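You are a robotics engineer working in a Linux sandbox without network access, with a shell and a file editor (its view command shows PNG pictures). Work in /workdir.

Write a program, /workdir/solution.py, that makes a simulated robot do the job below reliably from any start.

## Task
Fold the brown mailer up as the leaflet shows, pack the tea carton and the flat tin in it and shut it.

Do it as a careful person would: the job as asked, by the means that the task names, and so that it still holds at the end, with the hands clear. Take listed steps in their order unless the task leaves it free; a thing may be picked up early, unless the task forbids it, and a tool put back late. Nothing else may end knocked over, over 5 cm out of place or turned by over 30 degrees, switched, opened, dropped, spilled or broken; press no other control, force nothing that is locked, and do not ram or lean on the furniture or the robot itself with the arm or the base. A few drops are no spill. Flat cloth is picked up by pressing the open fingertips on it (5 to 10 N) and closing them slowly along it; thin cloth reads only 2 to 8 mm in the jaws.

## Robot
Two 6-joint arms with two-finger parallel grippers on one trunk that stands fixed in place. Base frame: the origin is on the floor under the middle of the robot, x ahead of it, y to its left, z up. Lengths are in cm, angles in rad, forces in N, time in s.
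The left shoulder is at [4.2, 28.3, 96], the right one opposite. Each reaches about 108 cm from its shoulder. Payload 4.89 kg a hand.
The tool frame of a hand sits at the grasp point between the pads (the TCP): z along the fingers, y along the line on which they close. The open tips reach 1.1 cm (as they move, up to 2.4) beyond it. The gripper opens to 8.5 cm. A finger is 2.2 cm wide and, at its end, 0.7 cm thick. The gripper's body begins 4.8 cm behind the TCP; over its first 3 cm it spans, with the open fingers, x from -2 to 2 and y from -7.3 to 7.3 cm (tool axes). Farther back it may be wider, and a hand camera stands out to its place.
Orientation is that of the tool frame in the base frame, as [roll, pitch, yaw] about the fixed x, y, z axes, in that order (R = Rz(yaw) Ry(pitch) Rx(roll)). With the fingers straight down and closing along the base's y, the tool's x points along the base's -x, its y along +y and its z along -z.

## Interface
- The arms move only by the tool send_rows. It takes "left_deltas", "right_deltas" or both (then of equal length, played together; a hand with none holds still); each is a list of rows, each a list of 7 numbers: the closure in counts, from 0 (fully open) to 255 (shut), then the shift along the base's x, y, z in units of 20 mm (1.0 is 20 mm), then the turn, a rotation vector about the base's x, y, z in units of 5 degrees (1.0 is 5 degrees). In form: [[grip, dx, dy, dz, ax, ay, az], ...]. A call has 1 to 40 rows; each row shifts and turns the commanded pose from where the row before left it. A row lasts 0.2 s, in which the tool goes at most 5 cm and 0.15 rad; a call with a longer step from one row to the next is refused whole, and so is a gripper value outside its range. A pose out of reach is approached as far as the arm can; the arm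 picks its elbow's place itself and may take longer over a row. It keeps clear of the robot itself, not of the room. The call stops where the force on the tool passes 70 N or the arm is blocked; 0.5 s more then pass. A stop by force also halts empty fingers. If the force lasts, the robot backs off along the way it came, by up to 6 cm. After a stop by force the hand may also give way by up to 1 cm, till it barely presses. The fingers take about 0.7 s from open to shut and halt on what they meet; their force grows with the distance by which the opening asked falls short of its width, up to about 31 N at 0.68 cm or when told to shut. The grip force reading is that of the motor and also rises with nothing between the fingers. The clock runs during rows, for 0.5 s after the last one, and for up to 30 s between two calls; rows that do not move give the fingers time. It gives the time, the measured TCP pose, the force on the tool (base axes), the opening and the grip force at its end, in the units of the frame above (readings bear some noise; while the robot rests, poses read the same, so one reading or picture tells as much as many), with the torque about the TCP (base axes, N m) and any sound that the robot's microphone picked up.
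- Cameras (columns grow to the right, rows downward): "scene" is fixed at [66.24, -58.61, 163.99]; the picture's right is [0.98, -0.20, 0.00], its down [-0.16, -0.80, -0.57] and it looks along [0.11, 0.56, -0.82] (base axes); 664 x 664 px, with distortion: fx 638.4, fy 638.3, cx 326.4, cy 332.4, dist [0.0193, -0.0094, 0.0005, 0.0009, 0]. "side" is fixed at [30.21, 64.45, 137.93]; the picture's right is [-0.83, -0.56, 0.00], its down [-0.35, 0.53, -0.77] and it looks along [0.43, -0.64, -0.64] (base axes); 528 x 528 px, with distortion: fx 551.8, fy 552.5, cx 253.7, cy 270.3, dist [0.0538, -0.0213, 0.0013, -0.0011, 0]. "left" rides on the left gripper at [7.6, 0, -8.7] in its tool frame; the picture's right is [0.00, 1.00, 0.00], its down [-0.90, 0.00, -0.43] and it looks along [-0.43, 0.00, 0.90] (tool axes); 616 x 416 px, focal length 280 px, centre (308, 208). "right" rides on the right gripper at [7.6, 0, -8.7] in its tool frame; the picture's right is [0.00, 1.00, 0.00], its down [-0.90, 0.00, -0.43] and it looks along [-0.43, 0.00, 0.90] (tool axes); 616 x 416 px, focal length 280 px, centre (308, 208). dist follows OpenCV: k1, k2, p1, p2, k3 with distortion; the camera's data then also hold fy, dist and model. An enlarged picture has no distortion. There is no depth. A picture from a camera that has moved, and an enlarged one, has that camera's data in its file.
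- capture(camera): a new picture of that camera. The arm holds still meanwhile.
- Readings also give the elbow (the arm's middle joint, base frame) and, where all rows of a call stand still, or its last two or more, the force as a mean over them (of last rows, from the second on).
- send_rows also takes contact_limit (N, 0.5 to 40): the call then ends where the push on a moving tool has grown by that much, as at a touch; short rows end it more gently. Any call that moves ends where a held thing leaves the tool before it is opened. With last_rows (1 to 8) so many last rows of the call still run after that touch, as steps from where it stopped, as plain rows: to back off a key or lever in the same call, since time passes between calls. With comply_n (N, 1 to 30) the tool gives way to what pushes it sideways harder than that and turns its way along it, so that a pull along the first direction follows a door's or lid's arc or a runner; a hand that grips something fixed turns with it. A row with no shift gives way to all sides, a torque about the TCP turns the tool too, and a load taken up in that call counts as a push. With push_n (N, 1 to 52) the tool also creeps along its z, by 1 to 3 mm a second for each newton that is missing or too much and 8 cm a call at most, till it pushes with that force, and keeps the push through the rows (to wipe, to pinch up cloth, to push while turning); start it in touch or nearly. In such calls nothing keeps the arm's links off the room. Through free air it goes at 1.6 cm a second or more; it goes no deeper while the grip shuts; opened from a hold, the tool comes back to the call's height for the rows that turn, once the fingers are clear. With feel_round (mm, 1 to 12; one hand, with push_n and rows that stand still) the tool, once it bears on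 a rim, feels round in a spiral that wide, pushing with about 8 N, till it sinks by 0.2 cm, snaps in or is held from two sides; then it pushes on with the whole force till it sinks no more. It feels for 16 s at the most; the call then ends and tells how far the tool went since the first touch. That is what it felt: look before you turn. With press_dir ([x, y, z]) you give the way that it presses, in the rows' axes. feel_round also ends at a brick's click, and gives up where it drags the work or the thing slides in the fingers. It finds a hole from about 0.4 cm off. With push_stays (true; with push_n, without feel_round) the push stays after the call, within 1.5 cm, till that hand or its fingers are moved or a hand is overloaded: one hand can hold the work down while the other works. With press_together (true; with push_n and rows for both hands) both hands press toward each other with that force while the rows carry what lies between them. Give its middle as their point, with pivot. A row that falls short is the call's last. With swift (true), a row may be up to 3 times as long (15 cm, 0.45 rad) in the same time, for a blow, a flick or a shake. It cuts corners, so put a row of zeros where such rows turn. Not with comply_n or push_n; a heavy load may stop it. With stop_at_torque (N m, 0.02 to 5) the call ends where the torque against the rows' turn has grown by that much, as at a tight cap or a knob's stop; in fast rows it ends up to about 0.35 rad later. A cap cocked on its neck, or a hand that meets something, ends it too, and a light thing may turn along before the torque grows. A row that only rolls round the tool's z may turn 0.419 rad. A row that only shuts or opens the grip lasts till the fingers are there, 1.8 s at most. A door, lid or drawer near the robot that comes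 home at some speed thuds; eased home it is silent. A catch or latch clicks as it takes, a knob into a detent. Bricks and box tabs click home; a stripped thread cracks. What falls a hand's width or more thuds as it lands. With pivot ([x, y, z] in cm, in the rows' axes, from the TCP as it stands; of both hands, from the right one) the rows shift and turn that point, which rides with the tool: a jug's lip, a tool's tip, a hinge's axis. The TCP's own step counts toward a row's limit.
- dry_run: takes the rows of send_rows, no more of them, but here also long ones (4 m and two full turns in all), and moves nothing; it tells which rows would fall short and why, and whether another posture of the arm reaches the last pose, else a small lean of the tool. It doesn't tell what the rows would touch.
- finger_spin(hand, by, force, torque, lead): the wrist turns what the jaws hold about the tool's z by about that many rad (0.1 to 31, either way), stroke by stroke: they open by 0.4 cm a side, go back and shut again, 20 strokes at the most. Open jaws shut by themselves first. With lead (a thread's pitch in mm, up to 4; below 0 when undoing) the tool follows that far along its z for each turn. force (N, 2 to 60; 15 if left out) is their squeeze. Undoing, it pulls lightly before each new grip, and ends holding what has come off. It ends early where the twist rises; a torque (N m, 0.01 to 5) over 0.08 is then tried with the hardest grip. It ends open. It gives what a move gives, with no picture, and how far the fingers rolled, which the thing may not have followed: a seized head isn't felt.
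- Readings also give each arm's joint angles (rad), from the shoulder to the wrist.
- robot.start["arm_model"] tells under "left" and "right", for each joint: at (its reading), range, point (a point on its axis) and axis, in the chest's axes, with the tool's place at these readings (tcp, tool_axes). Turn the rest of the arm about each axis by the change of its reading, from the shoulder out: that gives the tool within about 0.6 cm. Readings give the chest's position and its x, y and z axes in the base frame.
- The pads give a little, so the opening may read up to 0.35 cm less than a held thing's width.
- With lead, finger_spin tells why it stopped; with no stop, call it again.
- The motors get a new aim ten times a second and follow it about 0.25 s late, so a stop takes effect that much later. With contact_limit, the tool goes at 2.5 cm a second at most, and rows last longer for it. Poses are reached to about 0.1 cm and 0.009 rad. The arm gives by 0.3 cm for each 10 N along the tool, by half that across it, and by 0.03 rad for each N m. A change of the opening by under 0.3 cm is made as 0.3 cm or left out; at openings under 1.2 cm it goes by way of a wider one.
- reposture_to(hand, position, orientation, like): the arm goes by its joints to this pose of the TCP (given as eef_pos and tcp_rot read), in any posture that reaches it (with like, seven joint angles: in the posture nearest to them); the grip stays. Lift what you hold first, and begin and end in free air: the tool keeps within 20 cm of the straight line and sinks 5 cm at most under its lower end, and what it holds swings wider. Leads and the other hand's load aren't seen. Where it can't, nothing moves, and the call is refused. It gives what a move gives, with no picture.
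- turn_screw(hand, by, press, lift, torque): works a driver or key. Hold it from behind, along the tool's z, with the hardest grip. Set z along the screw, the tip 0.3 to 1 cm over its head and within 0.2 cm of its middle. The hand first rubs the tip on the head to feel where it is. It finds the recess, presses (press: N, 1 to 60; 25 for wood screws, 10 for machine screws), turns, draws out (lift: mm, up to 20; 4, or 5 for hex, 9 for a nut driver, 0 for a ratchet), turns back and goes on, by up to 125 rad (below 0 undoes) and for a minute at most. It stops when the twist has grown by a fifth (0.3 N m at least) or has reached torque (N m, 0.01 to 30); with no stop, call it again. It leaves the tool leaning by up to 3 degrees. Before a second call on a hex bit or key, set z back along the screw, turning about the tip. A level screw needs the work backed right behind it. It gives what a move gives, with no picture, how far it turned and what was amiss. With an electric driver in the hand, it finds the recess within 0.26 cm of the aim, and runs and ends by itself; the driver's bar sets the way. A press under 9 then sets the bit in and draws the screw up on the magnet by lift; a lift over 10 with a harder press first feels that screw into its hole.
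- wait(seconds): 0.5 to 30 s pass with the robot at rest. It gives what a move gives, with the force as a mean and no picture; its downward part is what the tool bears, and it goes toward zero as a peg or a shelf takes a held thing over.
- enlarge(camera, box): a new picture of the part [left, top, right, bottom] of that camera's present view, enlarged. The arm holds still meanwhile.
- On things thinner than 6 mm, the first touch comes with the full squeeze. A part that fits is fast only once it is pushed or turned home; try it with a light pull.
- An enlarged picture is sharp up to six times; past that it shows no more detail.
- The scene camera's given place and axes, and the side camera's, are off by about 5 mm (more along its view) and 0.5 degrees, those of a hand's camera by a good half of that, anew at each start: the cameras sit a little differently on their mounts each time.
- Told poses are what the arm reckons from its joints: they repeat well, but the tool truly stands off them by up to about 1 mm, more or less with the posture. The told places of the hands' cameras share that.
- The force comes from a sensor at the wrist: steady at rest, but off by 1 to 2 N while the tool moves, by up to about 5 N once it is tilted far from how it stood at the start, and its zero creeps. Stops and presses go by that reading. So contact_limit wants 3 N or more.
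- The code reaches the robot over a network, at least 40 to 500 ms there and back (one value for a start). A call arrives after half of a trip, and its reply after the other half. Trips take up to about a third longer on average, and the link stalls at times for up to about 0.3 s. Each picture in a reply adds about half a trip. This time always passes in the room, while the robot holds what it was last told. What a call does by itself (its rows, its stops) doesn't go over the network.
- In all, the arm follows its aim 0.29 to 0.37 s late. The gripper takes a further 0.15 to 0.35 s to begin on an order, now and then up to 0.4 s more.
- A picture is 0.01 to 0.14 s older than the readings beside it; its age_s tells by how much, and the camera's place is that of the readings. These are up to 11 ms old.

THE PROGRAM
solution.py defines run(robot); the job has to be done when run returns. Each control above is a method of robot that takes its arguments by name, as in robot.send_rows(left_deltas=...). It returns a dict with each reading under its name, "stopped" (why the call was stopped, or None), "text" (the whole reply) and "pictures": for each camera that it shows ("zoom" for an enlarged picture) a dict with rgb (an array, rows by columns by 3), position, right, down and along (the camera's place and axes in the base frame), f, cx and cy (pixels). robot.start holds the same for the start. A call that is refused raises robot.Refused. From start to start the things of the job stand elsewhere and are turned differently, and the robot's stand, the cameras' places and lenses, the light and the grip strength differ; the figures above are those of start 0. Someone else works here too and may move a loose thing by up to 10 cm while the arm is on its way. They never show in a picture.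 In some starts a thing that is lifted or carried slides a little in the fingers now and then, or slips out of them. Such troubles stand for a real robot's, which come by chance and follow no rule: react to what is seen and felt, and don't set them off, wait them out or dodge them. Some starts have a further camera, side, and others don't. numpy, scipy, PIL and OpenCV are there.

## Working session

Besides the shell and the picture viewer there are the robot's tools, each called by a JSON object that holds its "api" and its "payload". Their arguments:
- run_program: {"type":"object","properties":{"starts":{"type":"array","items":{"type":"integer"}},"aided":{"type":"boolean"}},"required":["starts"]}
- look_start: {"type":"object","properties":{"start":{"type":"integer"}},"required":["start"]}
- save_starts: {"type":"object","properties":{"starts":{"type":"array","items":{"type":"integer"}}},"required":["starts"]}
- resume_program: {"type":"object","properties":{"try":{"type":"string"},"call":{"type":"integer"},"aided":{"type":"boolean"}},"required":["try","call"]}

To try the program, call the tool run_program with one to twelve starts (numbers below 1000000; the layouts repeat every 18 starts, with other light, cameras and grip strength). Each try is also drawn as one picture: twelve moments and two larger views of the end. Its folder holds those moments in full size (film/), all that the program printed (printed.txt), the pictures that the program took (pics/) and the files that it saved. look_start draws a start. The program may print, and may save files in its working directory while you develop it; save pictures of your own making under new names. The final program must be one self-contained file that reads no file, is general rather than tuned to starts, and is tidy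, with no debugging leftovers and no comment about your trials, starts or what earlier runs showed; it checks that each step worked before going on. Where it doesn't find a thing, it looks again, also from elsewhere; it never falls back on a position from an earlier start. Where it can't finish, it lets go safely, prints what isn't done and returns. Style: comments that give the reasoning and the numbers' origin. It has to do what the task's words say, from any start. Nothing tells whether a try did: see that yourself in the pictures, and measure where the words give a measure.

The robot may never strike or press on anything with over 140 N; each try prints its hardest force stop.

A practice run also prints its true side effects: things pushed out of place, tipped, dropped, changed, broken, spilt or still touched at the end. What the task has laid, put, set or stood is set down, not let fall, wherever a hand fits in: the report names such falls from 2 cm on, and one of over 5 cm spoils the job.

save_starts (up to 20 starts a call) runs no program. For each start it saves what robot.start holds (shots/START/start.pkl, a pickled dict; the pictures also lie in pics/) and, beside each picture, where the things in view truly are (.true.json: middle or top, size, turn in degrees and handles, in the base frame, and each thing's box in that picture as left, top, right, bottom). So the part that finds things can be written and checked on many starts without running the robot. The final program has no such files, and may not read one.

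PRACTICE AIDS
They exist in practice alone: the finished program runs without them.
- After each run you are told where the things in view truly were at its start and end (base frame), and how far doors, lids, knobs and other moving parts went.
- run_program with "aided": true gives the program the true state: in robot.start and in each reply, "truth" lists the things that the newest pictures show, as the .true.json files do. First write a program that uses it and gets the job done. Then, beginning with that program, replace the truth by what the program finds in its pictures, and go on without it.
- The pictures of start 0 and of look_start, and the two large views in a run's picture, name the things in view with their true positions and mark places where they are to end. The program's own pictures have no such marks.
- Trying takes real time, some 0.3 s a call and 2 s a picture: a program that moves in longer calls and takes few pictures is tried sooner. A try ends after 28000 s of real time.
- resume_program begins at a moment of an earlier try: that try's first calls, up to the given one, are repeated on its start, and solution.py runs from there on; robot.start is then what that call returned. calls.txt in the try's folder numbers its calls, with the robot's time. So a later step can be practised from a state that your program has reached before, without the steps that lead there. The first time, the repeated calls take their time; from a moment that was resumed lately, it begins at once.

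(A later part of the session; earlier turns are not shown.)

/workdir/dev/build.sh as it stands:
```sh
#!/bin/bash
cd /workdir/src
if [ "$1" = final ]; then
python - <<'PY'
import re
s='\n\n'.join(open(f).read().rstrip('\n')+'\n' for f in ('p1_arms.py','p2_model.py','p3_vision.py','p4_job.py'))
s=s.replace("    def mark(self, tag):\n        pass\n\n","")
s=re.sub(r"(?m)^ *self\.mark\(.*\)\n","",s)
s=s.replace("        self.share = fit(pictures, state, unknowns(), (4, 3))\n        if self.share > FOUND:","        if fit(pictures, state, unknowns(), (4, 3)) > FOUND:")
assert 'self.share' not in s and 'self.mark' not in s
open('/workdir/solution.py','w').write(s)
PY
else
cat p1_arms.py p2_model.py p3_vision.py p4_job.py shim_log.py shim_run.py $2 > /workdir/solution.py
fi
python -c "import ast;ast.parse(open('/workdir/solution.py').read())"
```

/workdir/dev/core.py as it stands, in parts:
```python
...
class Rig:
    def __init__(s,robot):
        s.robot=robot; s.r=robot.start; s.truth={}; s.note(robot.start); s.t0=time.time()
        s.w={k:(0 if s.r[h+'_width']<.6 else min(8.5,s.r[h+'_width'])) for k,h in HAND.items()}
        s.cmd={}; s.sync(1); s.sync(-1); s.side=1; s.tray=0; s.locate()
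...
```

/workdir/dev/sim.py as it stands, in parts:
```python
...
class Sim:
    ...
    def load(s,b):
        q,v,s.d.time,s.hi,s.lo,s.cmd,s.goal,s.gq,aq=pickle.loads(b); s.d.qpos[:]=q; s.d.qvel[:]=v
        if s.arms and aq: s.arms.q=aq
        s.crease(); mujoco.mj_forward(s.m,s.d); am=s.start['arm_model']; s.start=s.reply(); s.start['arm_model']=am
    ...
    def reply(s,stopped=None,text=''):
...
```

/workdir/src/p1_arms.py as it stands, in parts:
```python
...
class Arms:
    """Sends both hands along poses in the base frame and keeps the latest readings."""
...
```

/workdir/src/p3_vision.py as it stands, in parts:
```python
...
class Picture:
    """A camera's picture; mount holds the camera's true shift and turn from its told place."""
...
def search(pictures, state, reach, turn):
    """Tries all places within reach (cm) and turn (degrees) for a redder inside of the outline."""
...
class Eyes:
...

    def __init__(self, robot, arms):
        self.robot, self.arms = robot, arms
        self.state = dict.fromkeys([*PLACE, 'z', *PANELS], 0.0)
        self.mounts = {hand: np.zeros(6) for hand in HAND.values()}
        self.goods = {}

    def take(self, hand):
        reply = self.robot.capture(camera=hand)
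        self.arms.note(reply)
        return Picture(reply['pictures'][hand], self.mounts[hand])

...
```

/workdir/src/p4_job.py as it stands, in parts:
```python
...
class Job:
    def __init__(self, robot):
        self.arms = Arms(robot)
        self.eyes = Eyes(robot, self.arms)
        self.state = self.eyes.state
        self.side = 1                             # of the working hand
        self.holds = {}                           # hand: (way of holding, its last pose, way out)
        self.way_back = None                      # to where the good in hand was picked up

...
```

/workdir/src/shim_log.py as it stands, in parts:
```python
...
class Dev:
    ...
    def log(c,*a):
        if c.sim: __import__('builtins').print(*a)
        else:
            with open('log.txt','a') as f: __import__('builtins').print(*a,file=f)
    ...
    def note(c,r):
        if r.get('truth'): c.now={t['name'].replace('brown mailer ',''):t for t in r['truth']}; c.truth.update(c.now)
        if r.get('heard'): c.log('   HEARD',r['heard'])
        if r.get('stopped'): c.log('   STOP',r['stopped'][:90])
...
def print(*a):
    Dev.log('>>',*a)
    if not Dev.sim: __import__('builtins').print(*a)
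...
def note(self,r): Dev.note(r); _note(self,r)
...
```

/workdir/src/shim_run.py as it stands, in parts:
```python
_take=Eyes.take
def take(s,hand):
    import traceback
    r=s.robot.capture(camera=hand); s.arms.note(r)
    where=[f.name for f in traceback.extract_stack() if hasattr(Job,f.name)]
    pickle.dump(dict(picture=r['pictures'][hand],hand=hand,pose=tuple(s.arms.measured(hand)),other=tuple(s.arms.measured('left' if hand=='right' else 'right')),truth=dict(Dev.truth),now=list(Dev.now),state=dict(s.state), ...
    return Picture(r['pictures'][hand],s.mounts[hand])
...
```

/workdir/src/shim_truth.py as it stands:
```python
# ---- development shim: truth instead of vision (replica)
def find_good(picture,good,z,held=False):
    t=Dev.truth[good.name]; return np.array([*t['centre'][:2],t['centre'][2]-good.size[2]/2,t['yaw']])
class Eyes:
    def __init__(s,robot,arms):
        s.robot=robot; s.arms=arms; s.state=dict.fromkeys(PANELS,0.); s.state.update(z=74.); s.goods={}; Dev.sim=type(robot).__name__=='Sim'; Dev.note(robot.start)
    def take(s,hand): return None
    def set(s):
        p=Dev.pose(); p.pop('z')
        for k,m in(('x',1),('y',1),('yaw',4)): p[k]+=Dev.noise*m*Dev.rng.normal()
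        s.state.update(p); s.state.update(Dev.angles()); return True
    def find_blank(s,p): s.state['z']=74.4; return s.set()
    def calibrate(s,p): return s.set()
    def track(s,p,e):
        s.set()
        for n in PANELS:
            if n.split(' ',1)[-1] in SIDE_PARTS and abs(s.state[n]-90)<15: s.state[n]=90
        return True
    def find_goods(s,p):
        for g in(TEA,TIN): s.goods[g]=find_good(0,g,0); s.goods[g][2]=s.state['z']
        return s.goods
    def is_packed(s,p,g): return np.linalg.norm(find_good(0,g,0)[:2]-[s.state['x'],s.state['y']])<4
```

```bash
cd /workdir; python -c "
import pickle;d=pickle.load(open('runs/020_start0/look00.pkl','rb'));print(d['keys'],list(d['picture']))"
python - <<'EOF'
s=open('src/p3_vision.py').read()
s=s.replace("""    def __init__(self, robot, arms):
        self.robot, self.arms = robot, arms
""","""    def __init__(self, robot):
        self.robot = robot
""")
s=s.replace("""        reply = self.robot.capture(camera=hand)
        self.arms.note(reply)
        return Picture(reply['pictures'][hand], self.mounts[hand])""","""        return Picture(self.robot.capture(camera=hand)['pictures'][hand], self.mounts[hand])""")
open('src/p3_vision.py','w').write(s)
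s=open('src/p4_job.py').read()
s=s.replace("Eyes(robot, self.arms)","Eyes(robot)")
open('src/p4_job.py','w').write(s)
s=open('src/shim_truth.py').read()
s=s.replace("def __init__(s,robot,arms):\n        s.robot=robot; s.arms=arms;","def __init__(s,robot):\n        s.robot=robot;")
open('src/shim_truth.py','w').write(s)
s=open('src/shim_run.py').read()
s=s.replace("s.arms.note(r)","Dev.note(r); s.arms=Dev.arms").replace("clock=r['clock']","clock=s.arms.reading['clock']")
s=s.replace("_take=Eyes.take","_ai=Arms.__init__\ndef ai(s,r): _ai(s,r); Dev.arms=s\nArms.__init__=ai\n_take=Eyes.take")
open('src/shim_run.py','w').write(s)
EOF
grep -n "Eyes(" dev/*.py | head; dev/build.sh
```

```text
['stopped', 'text', 'taken', 'truth', 'pictures'] ['position', 'right', 'down', 'along', 'f', 'cx', 'cy', 'age_s', 'rgb']
dev/v5.py:18:    D=run(f'020_start{r}'); E=Eyes(None,None); s=E.state; pic=lambda d:Picture(d['picture'],E.mounts[d['hand']]); T=truth(D[0])
dev/v6.py:5:    D=run(f'020_start{r}'); E=Eyes(None,None); s=E.state; pic=lambda d:Picture(d['picture'],E.mounts[d['hand']]); T=truth(D[0]); s.update(T)
```

{"api": "run_program", "payload": {"starts": [11], "aided": true}}

```text
start 11: the program ran to its end; ended at 694 s after 304 calls; force stops 0; side effects: none; picture: runs/023_start11/film.png
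truly, at the start (base frame, cm): brown mailer middle [58.9, -9.8, 74.1], turned -83.0 degrees; tea carton middle [68.1, 33.9, 75.0], turned 32.0 degrees; brown mailer inside top [59.3, -9.7, 74.3], turned -83.0 degrees; flat tin middle [63.4, -38.1, 74.9], turned 90.0 degrees; brown mailer left inner wall middle [56.5, 9.3, 74.1], turned to 0.0 degrees (shut 90.0, open 0.0); brown mailer left wall top middle [56.9, 5.9, 74.1], turned to 0.0 degrees (shut 90.0, open 0.0); brown mailer left back ear middle [66.0, 2.4, 74.1], turned to 0.0 degrees (shut 90.0, open 0.0); brown mailer left outer wall middle [57.4, 2.4, 74.1], turned to -0.0 degrees (shut 90.0, open 0.0); brown mailer left lid wing middle [74.8, 2.6, 74.1], turned to 0.0 degrees (shut 90.0, open 0.0); brown mailer right inner wall middle [61.3, -28.8, 74.1], turned to 0.0 degrees (shut 90.0, open 0.0); brown mailer left front ear middle [49.0, 0.3, 74.1], turned to -0.0 degrees (shut 90.0, open 0.0); brown mailer right wall top middle [60.9, -25.4, 74.1], turned to 0.0 degrees (shut 90.0, open 0.0); brown mailer right outer wall middle [60.5, -21.9, 74.1], turned to -0.0 degrees (shut 90.0, open 0.0); brown mailer back wall middle [67.6, -8.7, 74.1], turned to -0.0 degrees (shut 90.0, open 0.0); brown mailer right back ear middle [68.8, -19.8, 74.1], turned to 0.0 degrees (shut 90.0, open 0.0); brown mailer right front ear middle [51.8, -21.9, 74.1], turned to -0.0 degrees (shut 90.0, open 0.0)
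truly, at the end (base frame, cm): brown mailer middle [57.3, 0.1, 74.1], turned -89.0 degrees; tea carton middle [57.4, 0.7, 75.3], turned -87.0 degrees; brown mailer inside top [57.7, 0.1, 74.3], turned -89.0 degrees; flat tin middle [57.7, 0.4, 77.2], turned 2.0 degrees; brown mailer left wall top middle [57.1, 8.8, 80.5], turned to 90.0 degrees (shut 90.0, open 0.0); brown mailer right wall top middle [57.5, -8.7, 80.5], turned to 90.0 degrees (shut 90.0, open 0.0); brown mailer left outer wall middle [57.1, 9.2, 77.3], turned to 89.6 degrees (shut 90.0, open 0.0); brown mailer right outer wall middle [57.6, -9.0, 77.3], turned to 89.6 degrees (shut 90.0, open 0.0); brown mailer left back ear middle [60.2, 8.9, 77.1], turned to 89.5 degrees (shut 90.0, open 0.0); brown mailer right back ear middle [60.6, -8.6, 77.1], turned to 89.5 degrees (shut 90.0, open 0.0); brown mailer left lid wing middle [57.3, 8.0, 77.9], turned to 90.0 degrees (shut 90.0, open 0.0); brown mailer left inner wall middle [57.1, 8.4, 77.4], turned to 89.4 degrees (shut 90.0, open 0.0); brown mailer right inner wall middle [57.5, -8.3, 77.4], turned to 89.3 degrees (shut 90.0, open 0.0); brown mailer right lid wing middle [57.6, -7.8, 77.9], turned to 92.4 degrees (shut 90.0, open 0.0); brown mailer right front ear middle [54.4, -8.8, 77.2], turned to 89.5 degrees (shut 90.0, open 0.0); brown mailer left front ear middle [54.0, 8.7, 77.2], turned to 89.5 degrees (shut 90.0, open 0.0)
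truly, parts that move: brown mailer left inner wall turns from 90 (shut) to 0 (open) degrees: 0 at the start, 0 to 106.9 on the way, 89.4 at the end; brown mailer left wall top turns from 90 (shut) to 0 (open) degrees: 0 at the start, -0.5 to 99.4 on the way, 90 at the end; brown mailer left back ear turns from 90 (shut) to 0 (open) degrees: 0 at the start, -30.8 to 148.4 on the way, 89.5 at the end; brown mailer left outer wall turns from 90 (shut) to 0 (open) degrees: -0 at the start, -0 to 90.4 on the way, 89.6 at the end; brown mailer left lid wing turns from 90 (shut) to 0 (open) degrees: 0 at the start, 0 to 156.7 on the way, 90 at the end; brown mailer right inner wall turns from 90 (shut) to 0 (open) degrees: 0 at the start, 0 to 109.6 on the way, 89.3 at the end; brown mailer left front ear turns from 90 (shut) to 0 (open) degrees: -0 at the start, -37 to 151.9 on the way, 89.5 at the end; brown mailer right wall top turns from 90 (shut) to 0 (open) degrees: 0 at the start, -0.4 to 98.8 on the way, 90 at the end
The mailer is folded, packed and shut.
```

```bash
cd /workdir; cut -c1-250 runs/023_start11/log.txt
```

```text
   STOP stopped in row 16 (left hand): the force on the tool changed by as much as was asked; the 
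14 l touch: tip(0.0 4.0 0.2) w0.00 F(0.0 0.2 0.9) H1 box(0.2 0.2 -0.5 0.0) 
   calibrate True {'x': np.float64(58.86), 'y': np.float64(-9.82), 'z': np.float64(73.99), 'yaw': np.float64(7.34)} {'left': [0.1, -0.18, -0.11, -0.12, -0.07, -0.22], 'right': [-0.01, 0.13, -0.18, 0.04, -0.1, -0.0]}
   good tea carton [67.9 33.7 74.  31.9] err [-0.2 -0.2 -0.1]
   good flat tin [ 63.5 -38.1  74.   90.5] err [0.1 0.  0.5]
44 r LOOK n2 0.89 0s: at(58.9 -10.0 74.0 7.6)  box(0.0 -0.2 -0.4 0.0) 
52 r pry z=-0.20 k=0.36: tip(-9.1 3.0 0.1) w5.08 F(-6.8 1.7 0.8) H23 box(0.2 -0.2 -0.6 0.0) 
60 r top: tip(-4.7 3.1 11.7) w5.12 F(-6.8 1.0 3.7) H22 box(1.5 -0.2 -0.4 39.0) BW=38 FW=8
63 r set: tip(-10.0 3.0 5.1) w5.00 F(1.2 0.6 -0.2) H22 box(0.5 -0.2 -0.2 15.0) BW=15 LOW=2 ROW=2
72 r pinch: tip(5.3 3.0 15.0) w0.28 F(-1.0 -2.2 -0.9) H22 box(5.6 -0.1 -0.4 87.0) BW=87 FW=3
88 r down: tip(-5.3 3.0 4.0) w0.28 F(0.8 0.3 1.3) H0 box(0.3 -0.1 -0.4 0.0) BW=46 ff34 tea(14.9 -42.3 1.0 32.0 0.0) fla(0.7 28.5 0.9 0.0 0.0)
105 r free: tip(-7.9 3.0 9.7) w3.00 F(0.9 0.0 -0.3) H34 box(0.3 -0.1 0.0 0.0) BW=45 FW=64
109 r LOOK n2 0.79 2s: at(56.1 -0.1 74.0 0.5) bw=44 fw=65 box(-0.1 -0.2 -0.5 0.0) BW=45 FW=64
120 r top 154 147.0: tip(-1.9 2.8 3.3) w0.00 F(-7.2 3.0 18.6) H33 box(0.0 -0.2 -0.3 0.0) BW=45 FW=147 LFE=-21 RFE=-21
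133 r set: tip(-8.6 2.9 14.4) w0.00 F(0.8 0.4 -0.3) H33 box(0.0 -0.2 -0.3 0.0) BW=45 LFE=-18 RFE=-18
138 r LOOK n2 0.81 1s: at(56.3 -0.1 74.0 0.6) bw=45 fw=88 lfe=-18 rfe=-18 box(-0.2 -0.2 -0.4 0.0) BW=45 LFE=-18 RFE=-18
154 l hook: tip(24.8 3.9 13.0) w0.00 F(0.4 -0.0 0.0) H29 box(-0.2 0.2 -0.6 0.0) BW=45 RFE=-18
167 l top 154 146.5: tip(2.1 -0.0 2.9) w0.00 F(2.9 1.6 20.0) H28 box(-0.2 0.2 -0.2 0.0) BW=145 LBE=-17 RFE=-18 RBE=-17
181 l set: tip(12.8 20.1 19.0) w0.00 F(0.2 -0.1 0.2) H29 box(-0.2 0.2 -0.6 0.0) BW=88 LBE=-14 RFE=-18 RBE=-14
185 l LOOK n2 0.91 2s: at(56.2 0.0 74.0 0.9) bw=89 fw=88 lfe=-18 lbe=-15 rfe=-18 rbe=-13 box(-0.1 0.1 -0.9 0.0) BW=88 LFE=-18 RFE=-18 RBE=-14
196 l ear: tip(2.6 6.1 1.1) w0.00 F(0.4 0.9 0.1) H28 box(-0.1 0.1 -0.4 0.0) BW=85 LFE=-18 LBE=148 RFE=-18 RBE=-14
203 l set: tip(3.4 20.9 11.4) w0.00 F(1.0 -0.1 -0.3) H28 box(-0.1 0.1 -0.6 0.0) BW=85 LBE=85 RFE=-18 RBE=-14
212 l ear: tip(-2.8 6.3 1.4) w0.00 F(1.6 0.4 0.2) H28 box(-0.1 0.1 -0.6 0.0) BW=85 FW=88 LFE=152 LBE=84 RFE=-18 RBE=-14
219 l set: tip(-3.7 21.0 11.5) w0.00 F(0.4 -0.1 -0.1) H28 box(-0.1 0.1 -0.6 0.0) BW=85 LFE=87 RFE=-18 RBE=-14
223 l LOOK n2 0.92 2s: at(56.2 0.0 74.0 0.8) bw=85 fw=85 l=2 lfe=86 lbe=85 rfe=-18 rbe=-13 box(-0.1 0.1 -0.8 0.0) BW=85 FW=86 LBE=84 RFE=-18 RBE=-14
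245 r ear: tip(3.0 6.1 1.2) w0.00 F(-0.8 0.7 -1.8) H32 box(-0.1 -0.1 -0.6 0.0) BW=83 FW=86 LFE=87 LBE=84 RFE=-18 RBE=153
253 r set: tip(3.7 20.8 11.5) w0.00 F(0.5 -0.6 -2.1) H32 box(-0.1 -0.1 -0.6 0.0) FW=86 LFE=87 LBE=84 RBE=88
260 r right: tip(8.8 17.6 13.5) w0.00 F(0.1 0.1 -2.2) H32 box(-0.1 -0.1 -0.8 0.0) BW=87 FW=86 LFE=87 LBE=84 RBE=88
268 r ear: tip(-2.4 6.2 1.5) w0.00 F(1.4 0.1 -0.9) H32 box(-0.0 -0.1 -0.6 0.0) BW=87 FW=86 LFE=87 LBE=84 RFE=144 RBE=88
276 r set: tip(-3.3 20.9 11.6) w0.00 F(0.6 0.1 -1.8) H32 box(-0.0 -0.1 -0.6 0.0) FW=86 LFE=87 LBE=84 RFE=82
283 r right: tip(-8.3 17.7 13.0) w0.00 F(1.2 -0.1 -0.8) H31 box(0.2 -0.1 0.2 0.0) BW=87 LFE=87 LBE=84 RFE=82
287 r LOOK n2 0.89 2s: at(56.5 0.1 74.0 0.9) bw=87 fw=89 lfe=86 lbe=85 rfe=82 rbe=87 box(-0.1 -0.0 0.1 0.0) BW=87 LFE=87 LBE=84 RBE=88
310 r pry z=-0.10 k=0.36: tip(0.3 23.2 0.0) w0.00 F(-0.4 17.4 4.1) H23 box(-0.1 -0.1 0.1 0.0) BW=87 LFE=87 LBE=84 RFE=82 RBE=88
317 r top: tip(0.2 18.4 5.2) w0.00 F(0.4 2.1 -1.2) H24 box(-0.2 -0.2 0.1 0.0) BW=87 LFE=87 LBE=84 RFE=82 RBE=88 RWT=51 RIW=21
320 r set: tip(0.2 23.3 3.8) w0.00 F(0.0 -1.0 0.0) H24 box(-0.2 -0.2 0.1 0.0) BW=87 LFE=87 LBE=84 RFE=82 RBE=88 RWT=26 RIW=9
336 r LOOK n2 0.91 1s: at(56.4 0.2 74.0 1.5) bw=87 fw=89 lfe=86 lbe=85 rfe=82 rbe=87 rwt=23 riw=8 box(-0.1 -0.0 -0.3 0.0) BW=87 LFE=87 LBE=84 RFE=82 RBE=88
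341 r under: tip(-0.3 21.5 1.4) w0.00 F(0.2 0.4 -1.6) H27 box(-0.1 -0.0 -0.3 0.0) BW=87 LFE=87 LBE=84 RFE=82 RBE=88 RWT=26 RIW=9
   STOP stopped in row 8 (right hand): the held thing left the tool; the commanded pose is now the
356 r 160: tip(-0.5 7.9 1.8) w2.65 F(-0.5 2.1 5.3) H29 box(-0.1 -0.1 -0.1 0.0) BW=87 FW=86 LFE=87 LBE=84 RWT=99 RIW=60
365 r shut: tip(-0.5 8.7 1.9) w0.92 F(-1.3 2.4 4.6) H4 box(-0.0 -0.1 -0.3 0.0) BW=87 FW=86 LFE=87 LBE=84 RWT=70 RIW=110
371 r free: tip(0.0 8.6 9.5) w0.00 F(-0.2 -0.0 -0.2) H5 box(-0.0 -0.1 -0.5 0.0) BW=87 FW=86 LFE=87 LBE=84 RWT=78 RIW=101
   HEARD click, click
375 r seat: tip(0.0 8.5 6.5) w0.00 F(-7.1 -0.4 22.8) H4 box(-0.0 -0.1 -0.5 0.0) BW=88 FW=88 LFE=87 LBE=84
384 r LOOK n2 0.95 2s: at(56.5 0.3 74.0 1.3) bw=88 fw=88 lfe=86 lbe=85 rfe=82 rbe=87 box(-0.1 0.0 -0.3 0.0) BW=88 FW=88 LFE=87 LBE=84
405 l pry z=0.01 k=0.36: tip(0.0 23.2 0.0) w0.00 F(-0.6 15.1 3.8) H23 box(-0.1 -0.0 -0.3 0.0) BW=88 FW=88 LFE=87 LBE=84
412 l top: tip(-0.0 18.7 5.2) w0.00 F(0.4 1.2 0.3) H24 box(-0.1 -0.0 -0.3 0.0) BW=88 FW=88 LFE=87 LBE=84 LWT=50 LIW=21
416 l set: tip(-0.0 23.5 3.7) w0.00 F(0.5 -0.5 0.1) H23 box(-0.1 -0.0 -0.3 0.0) BW=88 FW=88 LFE=87 LBE=84 LWT=25 LIW=8
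431 l LOOK n2 0.91 1s: at(56.4 0.2 74.0 1.2) bw=88 fw=88 lfe=86 lbe=85 lwt=24 liw=9 rfe=82 rbe=87 box(-0.1 0.1 -0.2 0.0) BW=88 FW=88 LFE=87 LBE=84
436 l under: tip(-0.5 21.6 1.4) w0.00 F(0.7 -0.5 -0.3) H24 box(-0.1 0.1 -0.2 0.0) BW=88 FW=88 LFE=87 LWT=25 LIW=8
   STOP stopped in row 10 (left hand): the held thing left the tool; the commanded pose is now the
451 l 160: tip(-0.6 8.0 1.6) w2.76 F(0.5 2.4 3.8) H26 box(-0.1 0.1 -0.2 0.0) BW=88 FW=88 LWT=99 LIW=59
460 l shut: tip(-0.5 8.6 1.8) w0.92 F(0.5 0.3 -0.1) H4 box(-0.0 -0.1 -0.0 0.0) BW=88 FW=88 LWT=73 LIW=107
466 l free: tip(-0.0 8.7 9.4) w0.00 F(-0.8 -0.3 0.1) H4 box(-0.0 -0.1 -0.0 0.0) BW=88 FW=88 LWT=78 LIW=101
   HEARD click, click
470 l seat: tip(-0.0 8.5 6.5) w0.00 F(-6.0 -0.7 24.9) H3 box(-0.0 -0.1 -0.0 0.0) 
479 l LOOK n2 0.92 2s: at(56.6 -0.1 74.0 1.5) bw=89 fw=88 l=2 lfe=86 lbe=85 rfe=82 rbe=87 box(-0.1 0.2 -0.5 0.0) 
   good tea carton [68.  33.8 74.  31.8] err [-0.1 -0.1 -0.2]
   good tea carton [68.3 33.9 74.  31.6] err [ 0.2 -0.  -0.4]
502 l down [ 0.5  0.2 -0.4  0.6]: tip(9.6 31.9 1.3) w7.84 F(0.1 0.7 0.0) H1 box(0.2 0.2 0.5 0.0)  ff0 tea(12.4 33.7 1.0 32.0 0.0)in(-3.1 0.2 2.6) fla(5.9 -38.1 0.9 0.0 0.0)
505 l grip: tip(9.8 32.0 0.7) w5.36 F(0.1 0.6 0.5) H1 box(0.2 0.2 0.5 0.0)  ff8 tea(12.4 33.6 1.0 32.0 0.0)in(-3.0 0.1 2.6) fla(5.9 -38.1 0.9 0.0 0.0)
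512 l high: tip(-3.1 23.0 4.3) w5.36 F(0.2 0.2 -0.2) H1 box(0.2 0.2 0.3 0.0)  ff9 tea(-3.1 19.9 3.7 2.0 17.0)in(-3.1 -0.1 2.6) fla(5.9 -38.1 0.9 0.0 0.0)
514 l over: tip(-1.6 3.6 11.5) w5.36 F(0.0 0.0 -0.5) H1 box(0.2 0.2 0.5 0.0)  ff9 tea(-1.5 0.5 10.9 3.0 17.0)in(-3.1 0.0 2.6) fla(5.9 -38.1 0.9 0.0 0.0)
520 l low: tip(0.1 3.6 3.5) w5.36 F(-0.9 0.9 1.3) H1 box(0.2 0.2 -0.3 0.0)  ff9 tea(0.1 0.5 2.9 3.0 17.0)in(-3.1 -0.1 2.6) fla(5.9 -38.1 0.9 0.0 0.0)
524 l out: tip(-2.0 3.6 11.0) w5.68 F(0.2 0.1 -0.4) H1 box(0.2 0.2 -0.3 0.0)  ff0 tea(0.1 0.8 1.3 3.0 0.0) fla(5.9 -38.1 0.9 0.0 0.0)
529 l LOOK n2 0.93 0s: at(56.8 -0.1 74.0 2.0) bw=89 fw=88 lfe=86 lbe=85 rfe=82 rbe=87 box(-0.1 0.2 -0.0 0.0) 
   good flat tin [ 63.4 -38.1  74.   90.8] err [ 0.  -0.   0.8]
   good flat tin [ 63.4 -38.   74.   90.7] err [-0.   0.1  0.7]
543 r down [ 0.   0.1 -0.1 -0. ]: tip(5.4 38.1 1.1) w7.36 F(-0.3 -0.2 0.1) H0 box(-0.1 -0.2 -0.3 0.0)  ff0 tea(-0.2 -0.8 1.3 3.0 0.0) fla(5.3 38.2 0.9 0.0 0.0)in(0.1 0.1 1.7)
547 r grip: tip(5.4 38.1 0.5) w5.00 F(-0.2 0.2 0.2) H0 box(-0.1 -0.2 -0.3 0.0)  ff18 tea(-0.2 -0.8 1.3 3.0 0.0) fla(5.5 38.2 1.0 1.0 0.0)in(0.1 -0.1 1.6)
552 r high: tip(-2.9 22.9 4.2) w5.00 F(0.0 -0.2 -0.4) H1 box(-0.1 -0.2 -0.0 0.0)  ff18 tea(-0.2 -0.8 1.3 3.0 0.0) fla(-3.0 22.8 4.6 2.0 4.0)in(0.1 0.1 1.7)
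555 r over: tip(-0.6 -0.4 9.8) w5.00 F(-0.6 -0.1 0.1) H1 box(-0.1 -0.2 -0.0 0.0)  ff18 tea(-0.2 -0.8 1.3 3.0 0.0) fla(-0.8 -0.5 10.3 2.0 0.0)in(0.2 0.1 1.6)
555 r u=0.24: tip(-0.6 -0.4 9.8) w5.00 F(-0.6 -0.1 0.1) H1 box(-0.1 -0.2 -0.0 0.0) 
   STOP stopped in row 11 (right hand): the force on the tool changed by as much as was asked; the
561 r low: tip(0.4 -0.4 2.8) w5.00 F(-0.5 0.1 2.8) H1 box(-0.1 -0.2 -0.3 0.0)  ff18 tea(-0.2 -0.8 1.3 3.0 0.0)in(0.7 0.4 3.5) fla(0.2 -0.5 3.2 2.0 0.0)in(0.2 0.1 1.6)
565 r out: tip(-4.9 7.7 18.3) w6.24 F(-0.3 -0.5 -0.4) H1 box(-0.1 -0.2 -0.0 0.0)  ff0 tea(-0.2 -0.8 1.3 3.0 0.0) fla(0.2 -0.5 3.2 2.0 0.0)
570 r LOOK n2 0.98 0s: at(56.9 0.1 74.0 1.6) bw=89 fw=89 lfe=86 lbe=85 rfe=82 rbe=87 box(-0.2 0.0 0.1 0.0) 
588 r wing: tip(4.9 5.4 11.3) w1.40 F(-0.2 1.9 -1.3) H2 box(-0.1 -0.1 0.4 0.0) RW=160
594 r set: tip(4.6 17.8 16.2) w5.64 F(-0.1 -0.8 -2.0) H1 box(-0.1 0.0 -0.6 0.0) RW=92
598 r LOOK n2 0.97 1s: at(56.9 0.2 74.0 1.3) bw=91 fw=89 lfe=86 lbe=85 rfe=82 rbe=87 rw=90 box(-0.1 0.0 -0.3 0.0) 
618 l wing: tip(4.9 5.5 11.2) w1.55 F(2.1 2.1 -0.1) H3 box(-0.0 -0.2 -0.3 0.0) LW=157 RW=102
625 l set: tip(4.6 17.8 16.1) w5.56 F(1.3 -0.3 -0.3) H1 box(-0.0 -0.1 -0.3 0.0) RW=102
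628 l LOOK n2 0.86 1s: at(57.0 -0.2 74.0 2.1) bw=91 fw=90 lfe=86 lbe=85 lw=90 rfe=82 rbe=87 rw=90 box(-0.1 0.3 -1.1 0.0) RW=102
634 l pinch: tip(5.4 3.0 20.1) w0.32 F(0.7 0.4 -0.6) H2 box(-0.1 0.3 -0.1 0.0) RW=102
647 l set: tip(0.4 6.0 23.6) w3.00 F(1.3 1.1 -1.2) H1 box(-0.1 0.3 -1.1 0.0) F=37 RW=101
650 l LOOK n2 0.84 0s: at(57.0 -0.2 74.0 1.8) bw=91 fw=90 f=38 lfe=86 lbe=85 lw=90 rfe=82 rbe=87 rw=90 box(-0.1 0.3 -0.8 0.0) RW=102
674 l 162: tip(-2.0 0.0 11.2) w3.77 F(-1.9 1.2 2.9) H2 box(0.4 0.3 -0.8 0.0) L=49 F=106 RW=92
676 l 181: tip(-2.8 0.1 8.4) w4.00 F(-1.1 0.9 1.7) H3 box(0.5 0.3 -0.8 0.0) L=66 F=108 RW=92
682 l 96: tip(-4.3 0.1 6.4) w5.84 F(1.3 -0.8 7.9) H2 box(0.3 0.3 -0.8 0.0) F=88 RW=92
690 l LOOK n2 0.94 2s: at(57.5 -0.2 74.0 1.8) bw=93 fw=89 l=99 f=89 lfe=86 lbe=85 lw=90 rfe=82 rbe=87 rw=90 box(-0.2 0.3 -0.8 0.0) F=88 RW=92
>> The mailer is folded, packed and shut.
```

View /workdir/runs/023_start11/film.png

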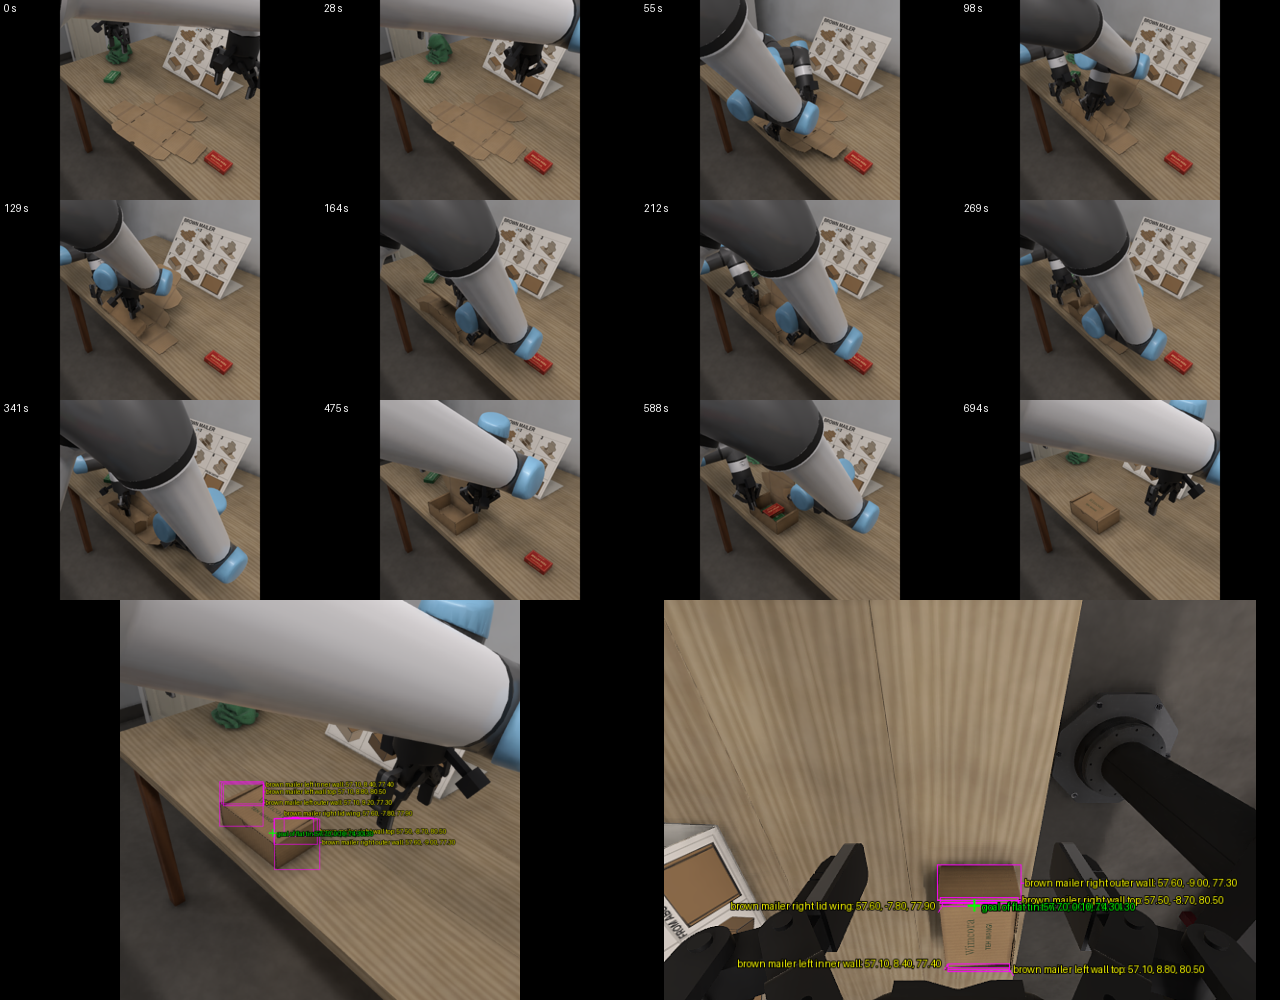

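```bash
cd /workdir; cat > dev/rep.py <<'EOF'
import sys,glob,re
for d in sorted(glob.glob(f'/workdir/runs/{sys.argv[1]}*')):
    try: L=open(d+'/log.txt').read().splitlines()
    except OSError: continue
    print('==',d.split('/')[-1]); shares=[]; errs=[]; last=''
    for i,l in enumerate(L):
        m=re.search(r'LOOK n(\d) ([\d.]+).*box\((\S+) (\S+) (\S+)',l); b=re.search(r'box\((\S+) (\S+) (\S+)',l)
        show=l.startswith('>>') or 'failed' in l or 'Error' in l or 'no good' in l or 'calibrate False' in l or 'STOP' in l and 'held thing' not in l and not re.search('touch:| low:',L[min(i+1,len(L)-1)])
        if m:
            shares.append(float(m[2])); e=[abs(float(x)) for x in m.groups()[2:]]; errs.append(e)
            show|=m[1]!='2' or max(e[:2])>.35 or e[2]>1.5 or shares[-1]<.72
        elif b and not re.search('top:|pinch:|set:|touch|down:|162|181',l):
            show|=max(abs(float(b[1])),abs(float(b[2])))>.7 or abs(float(b[3]))>2.5
        if re.search(' out:| 96:',l): print('  ',re.sub(r'tip.*?box\(.*?\)','',l)[:150])
        if show: print('  ',i+1,l[:230])
    if shares: print('   looks',len(shares),'min share',min(shares),'max err',[max(e[k] for e in errs) for k in range(3)])
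EOF
python dev/rep.py 023
```

```text
== 023_start11
   524 l out:   ff0 tea(0.1 0.8 1.3 3.0 0.0) fla(5.9 -38.1 0.9 0.0 0.0)
   565 r out:   ff0 tea(-0.2 -0.8 1.3 3.0 0.0) fla(0.2 -0.5 3.2 2.0 0.0)
   682 l 96:  F=88 RW=92
   90 >> The mailer is folded, packed and shut.
   looks 16 min share 0.79 max err [0.2, 0.3, 1.1]
```

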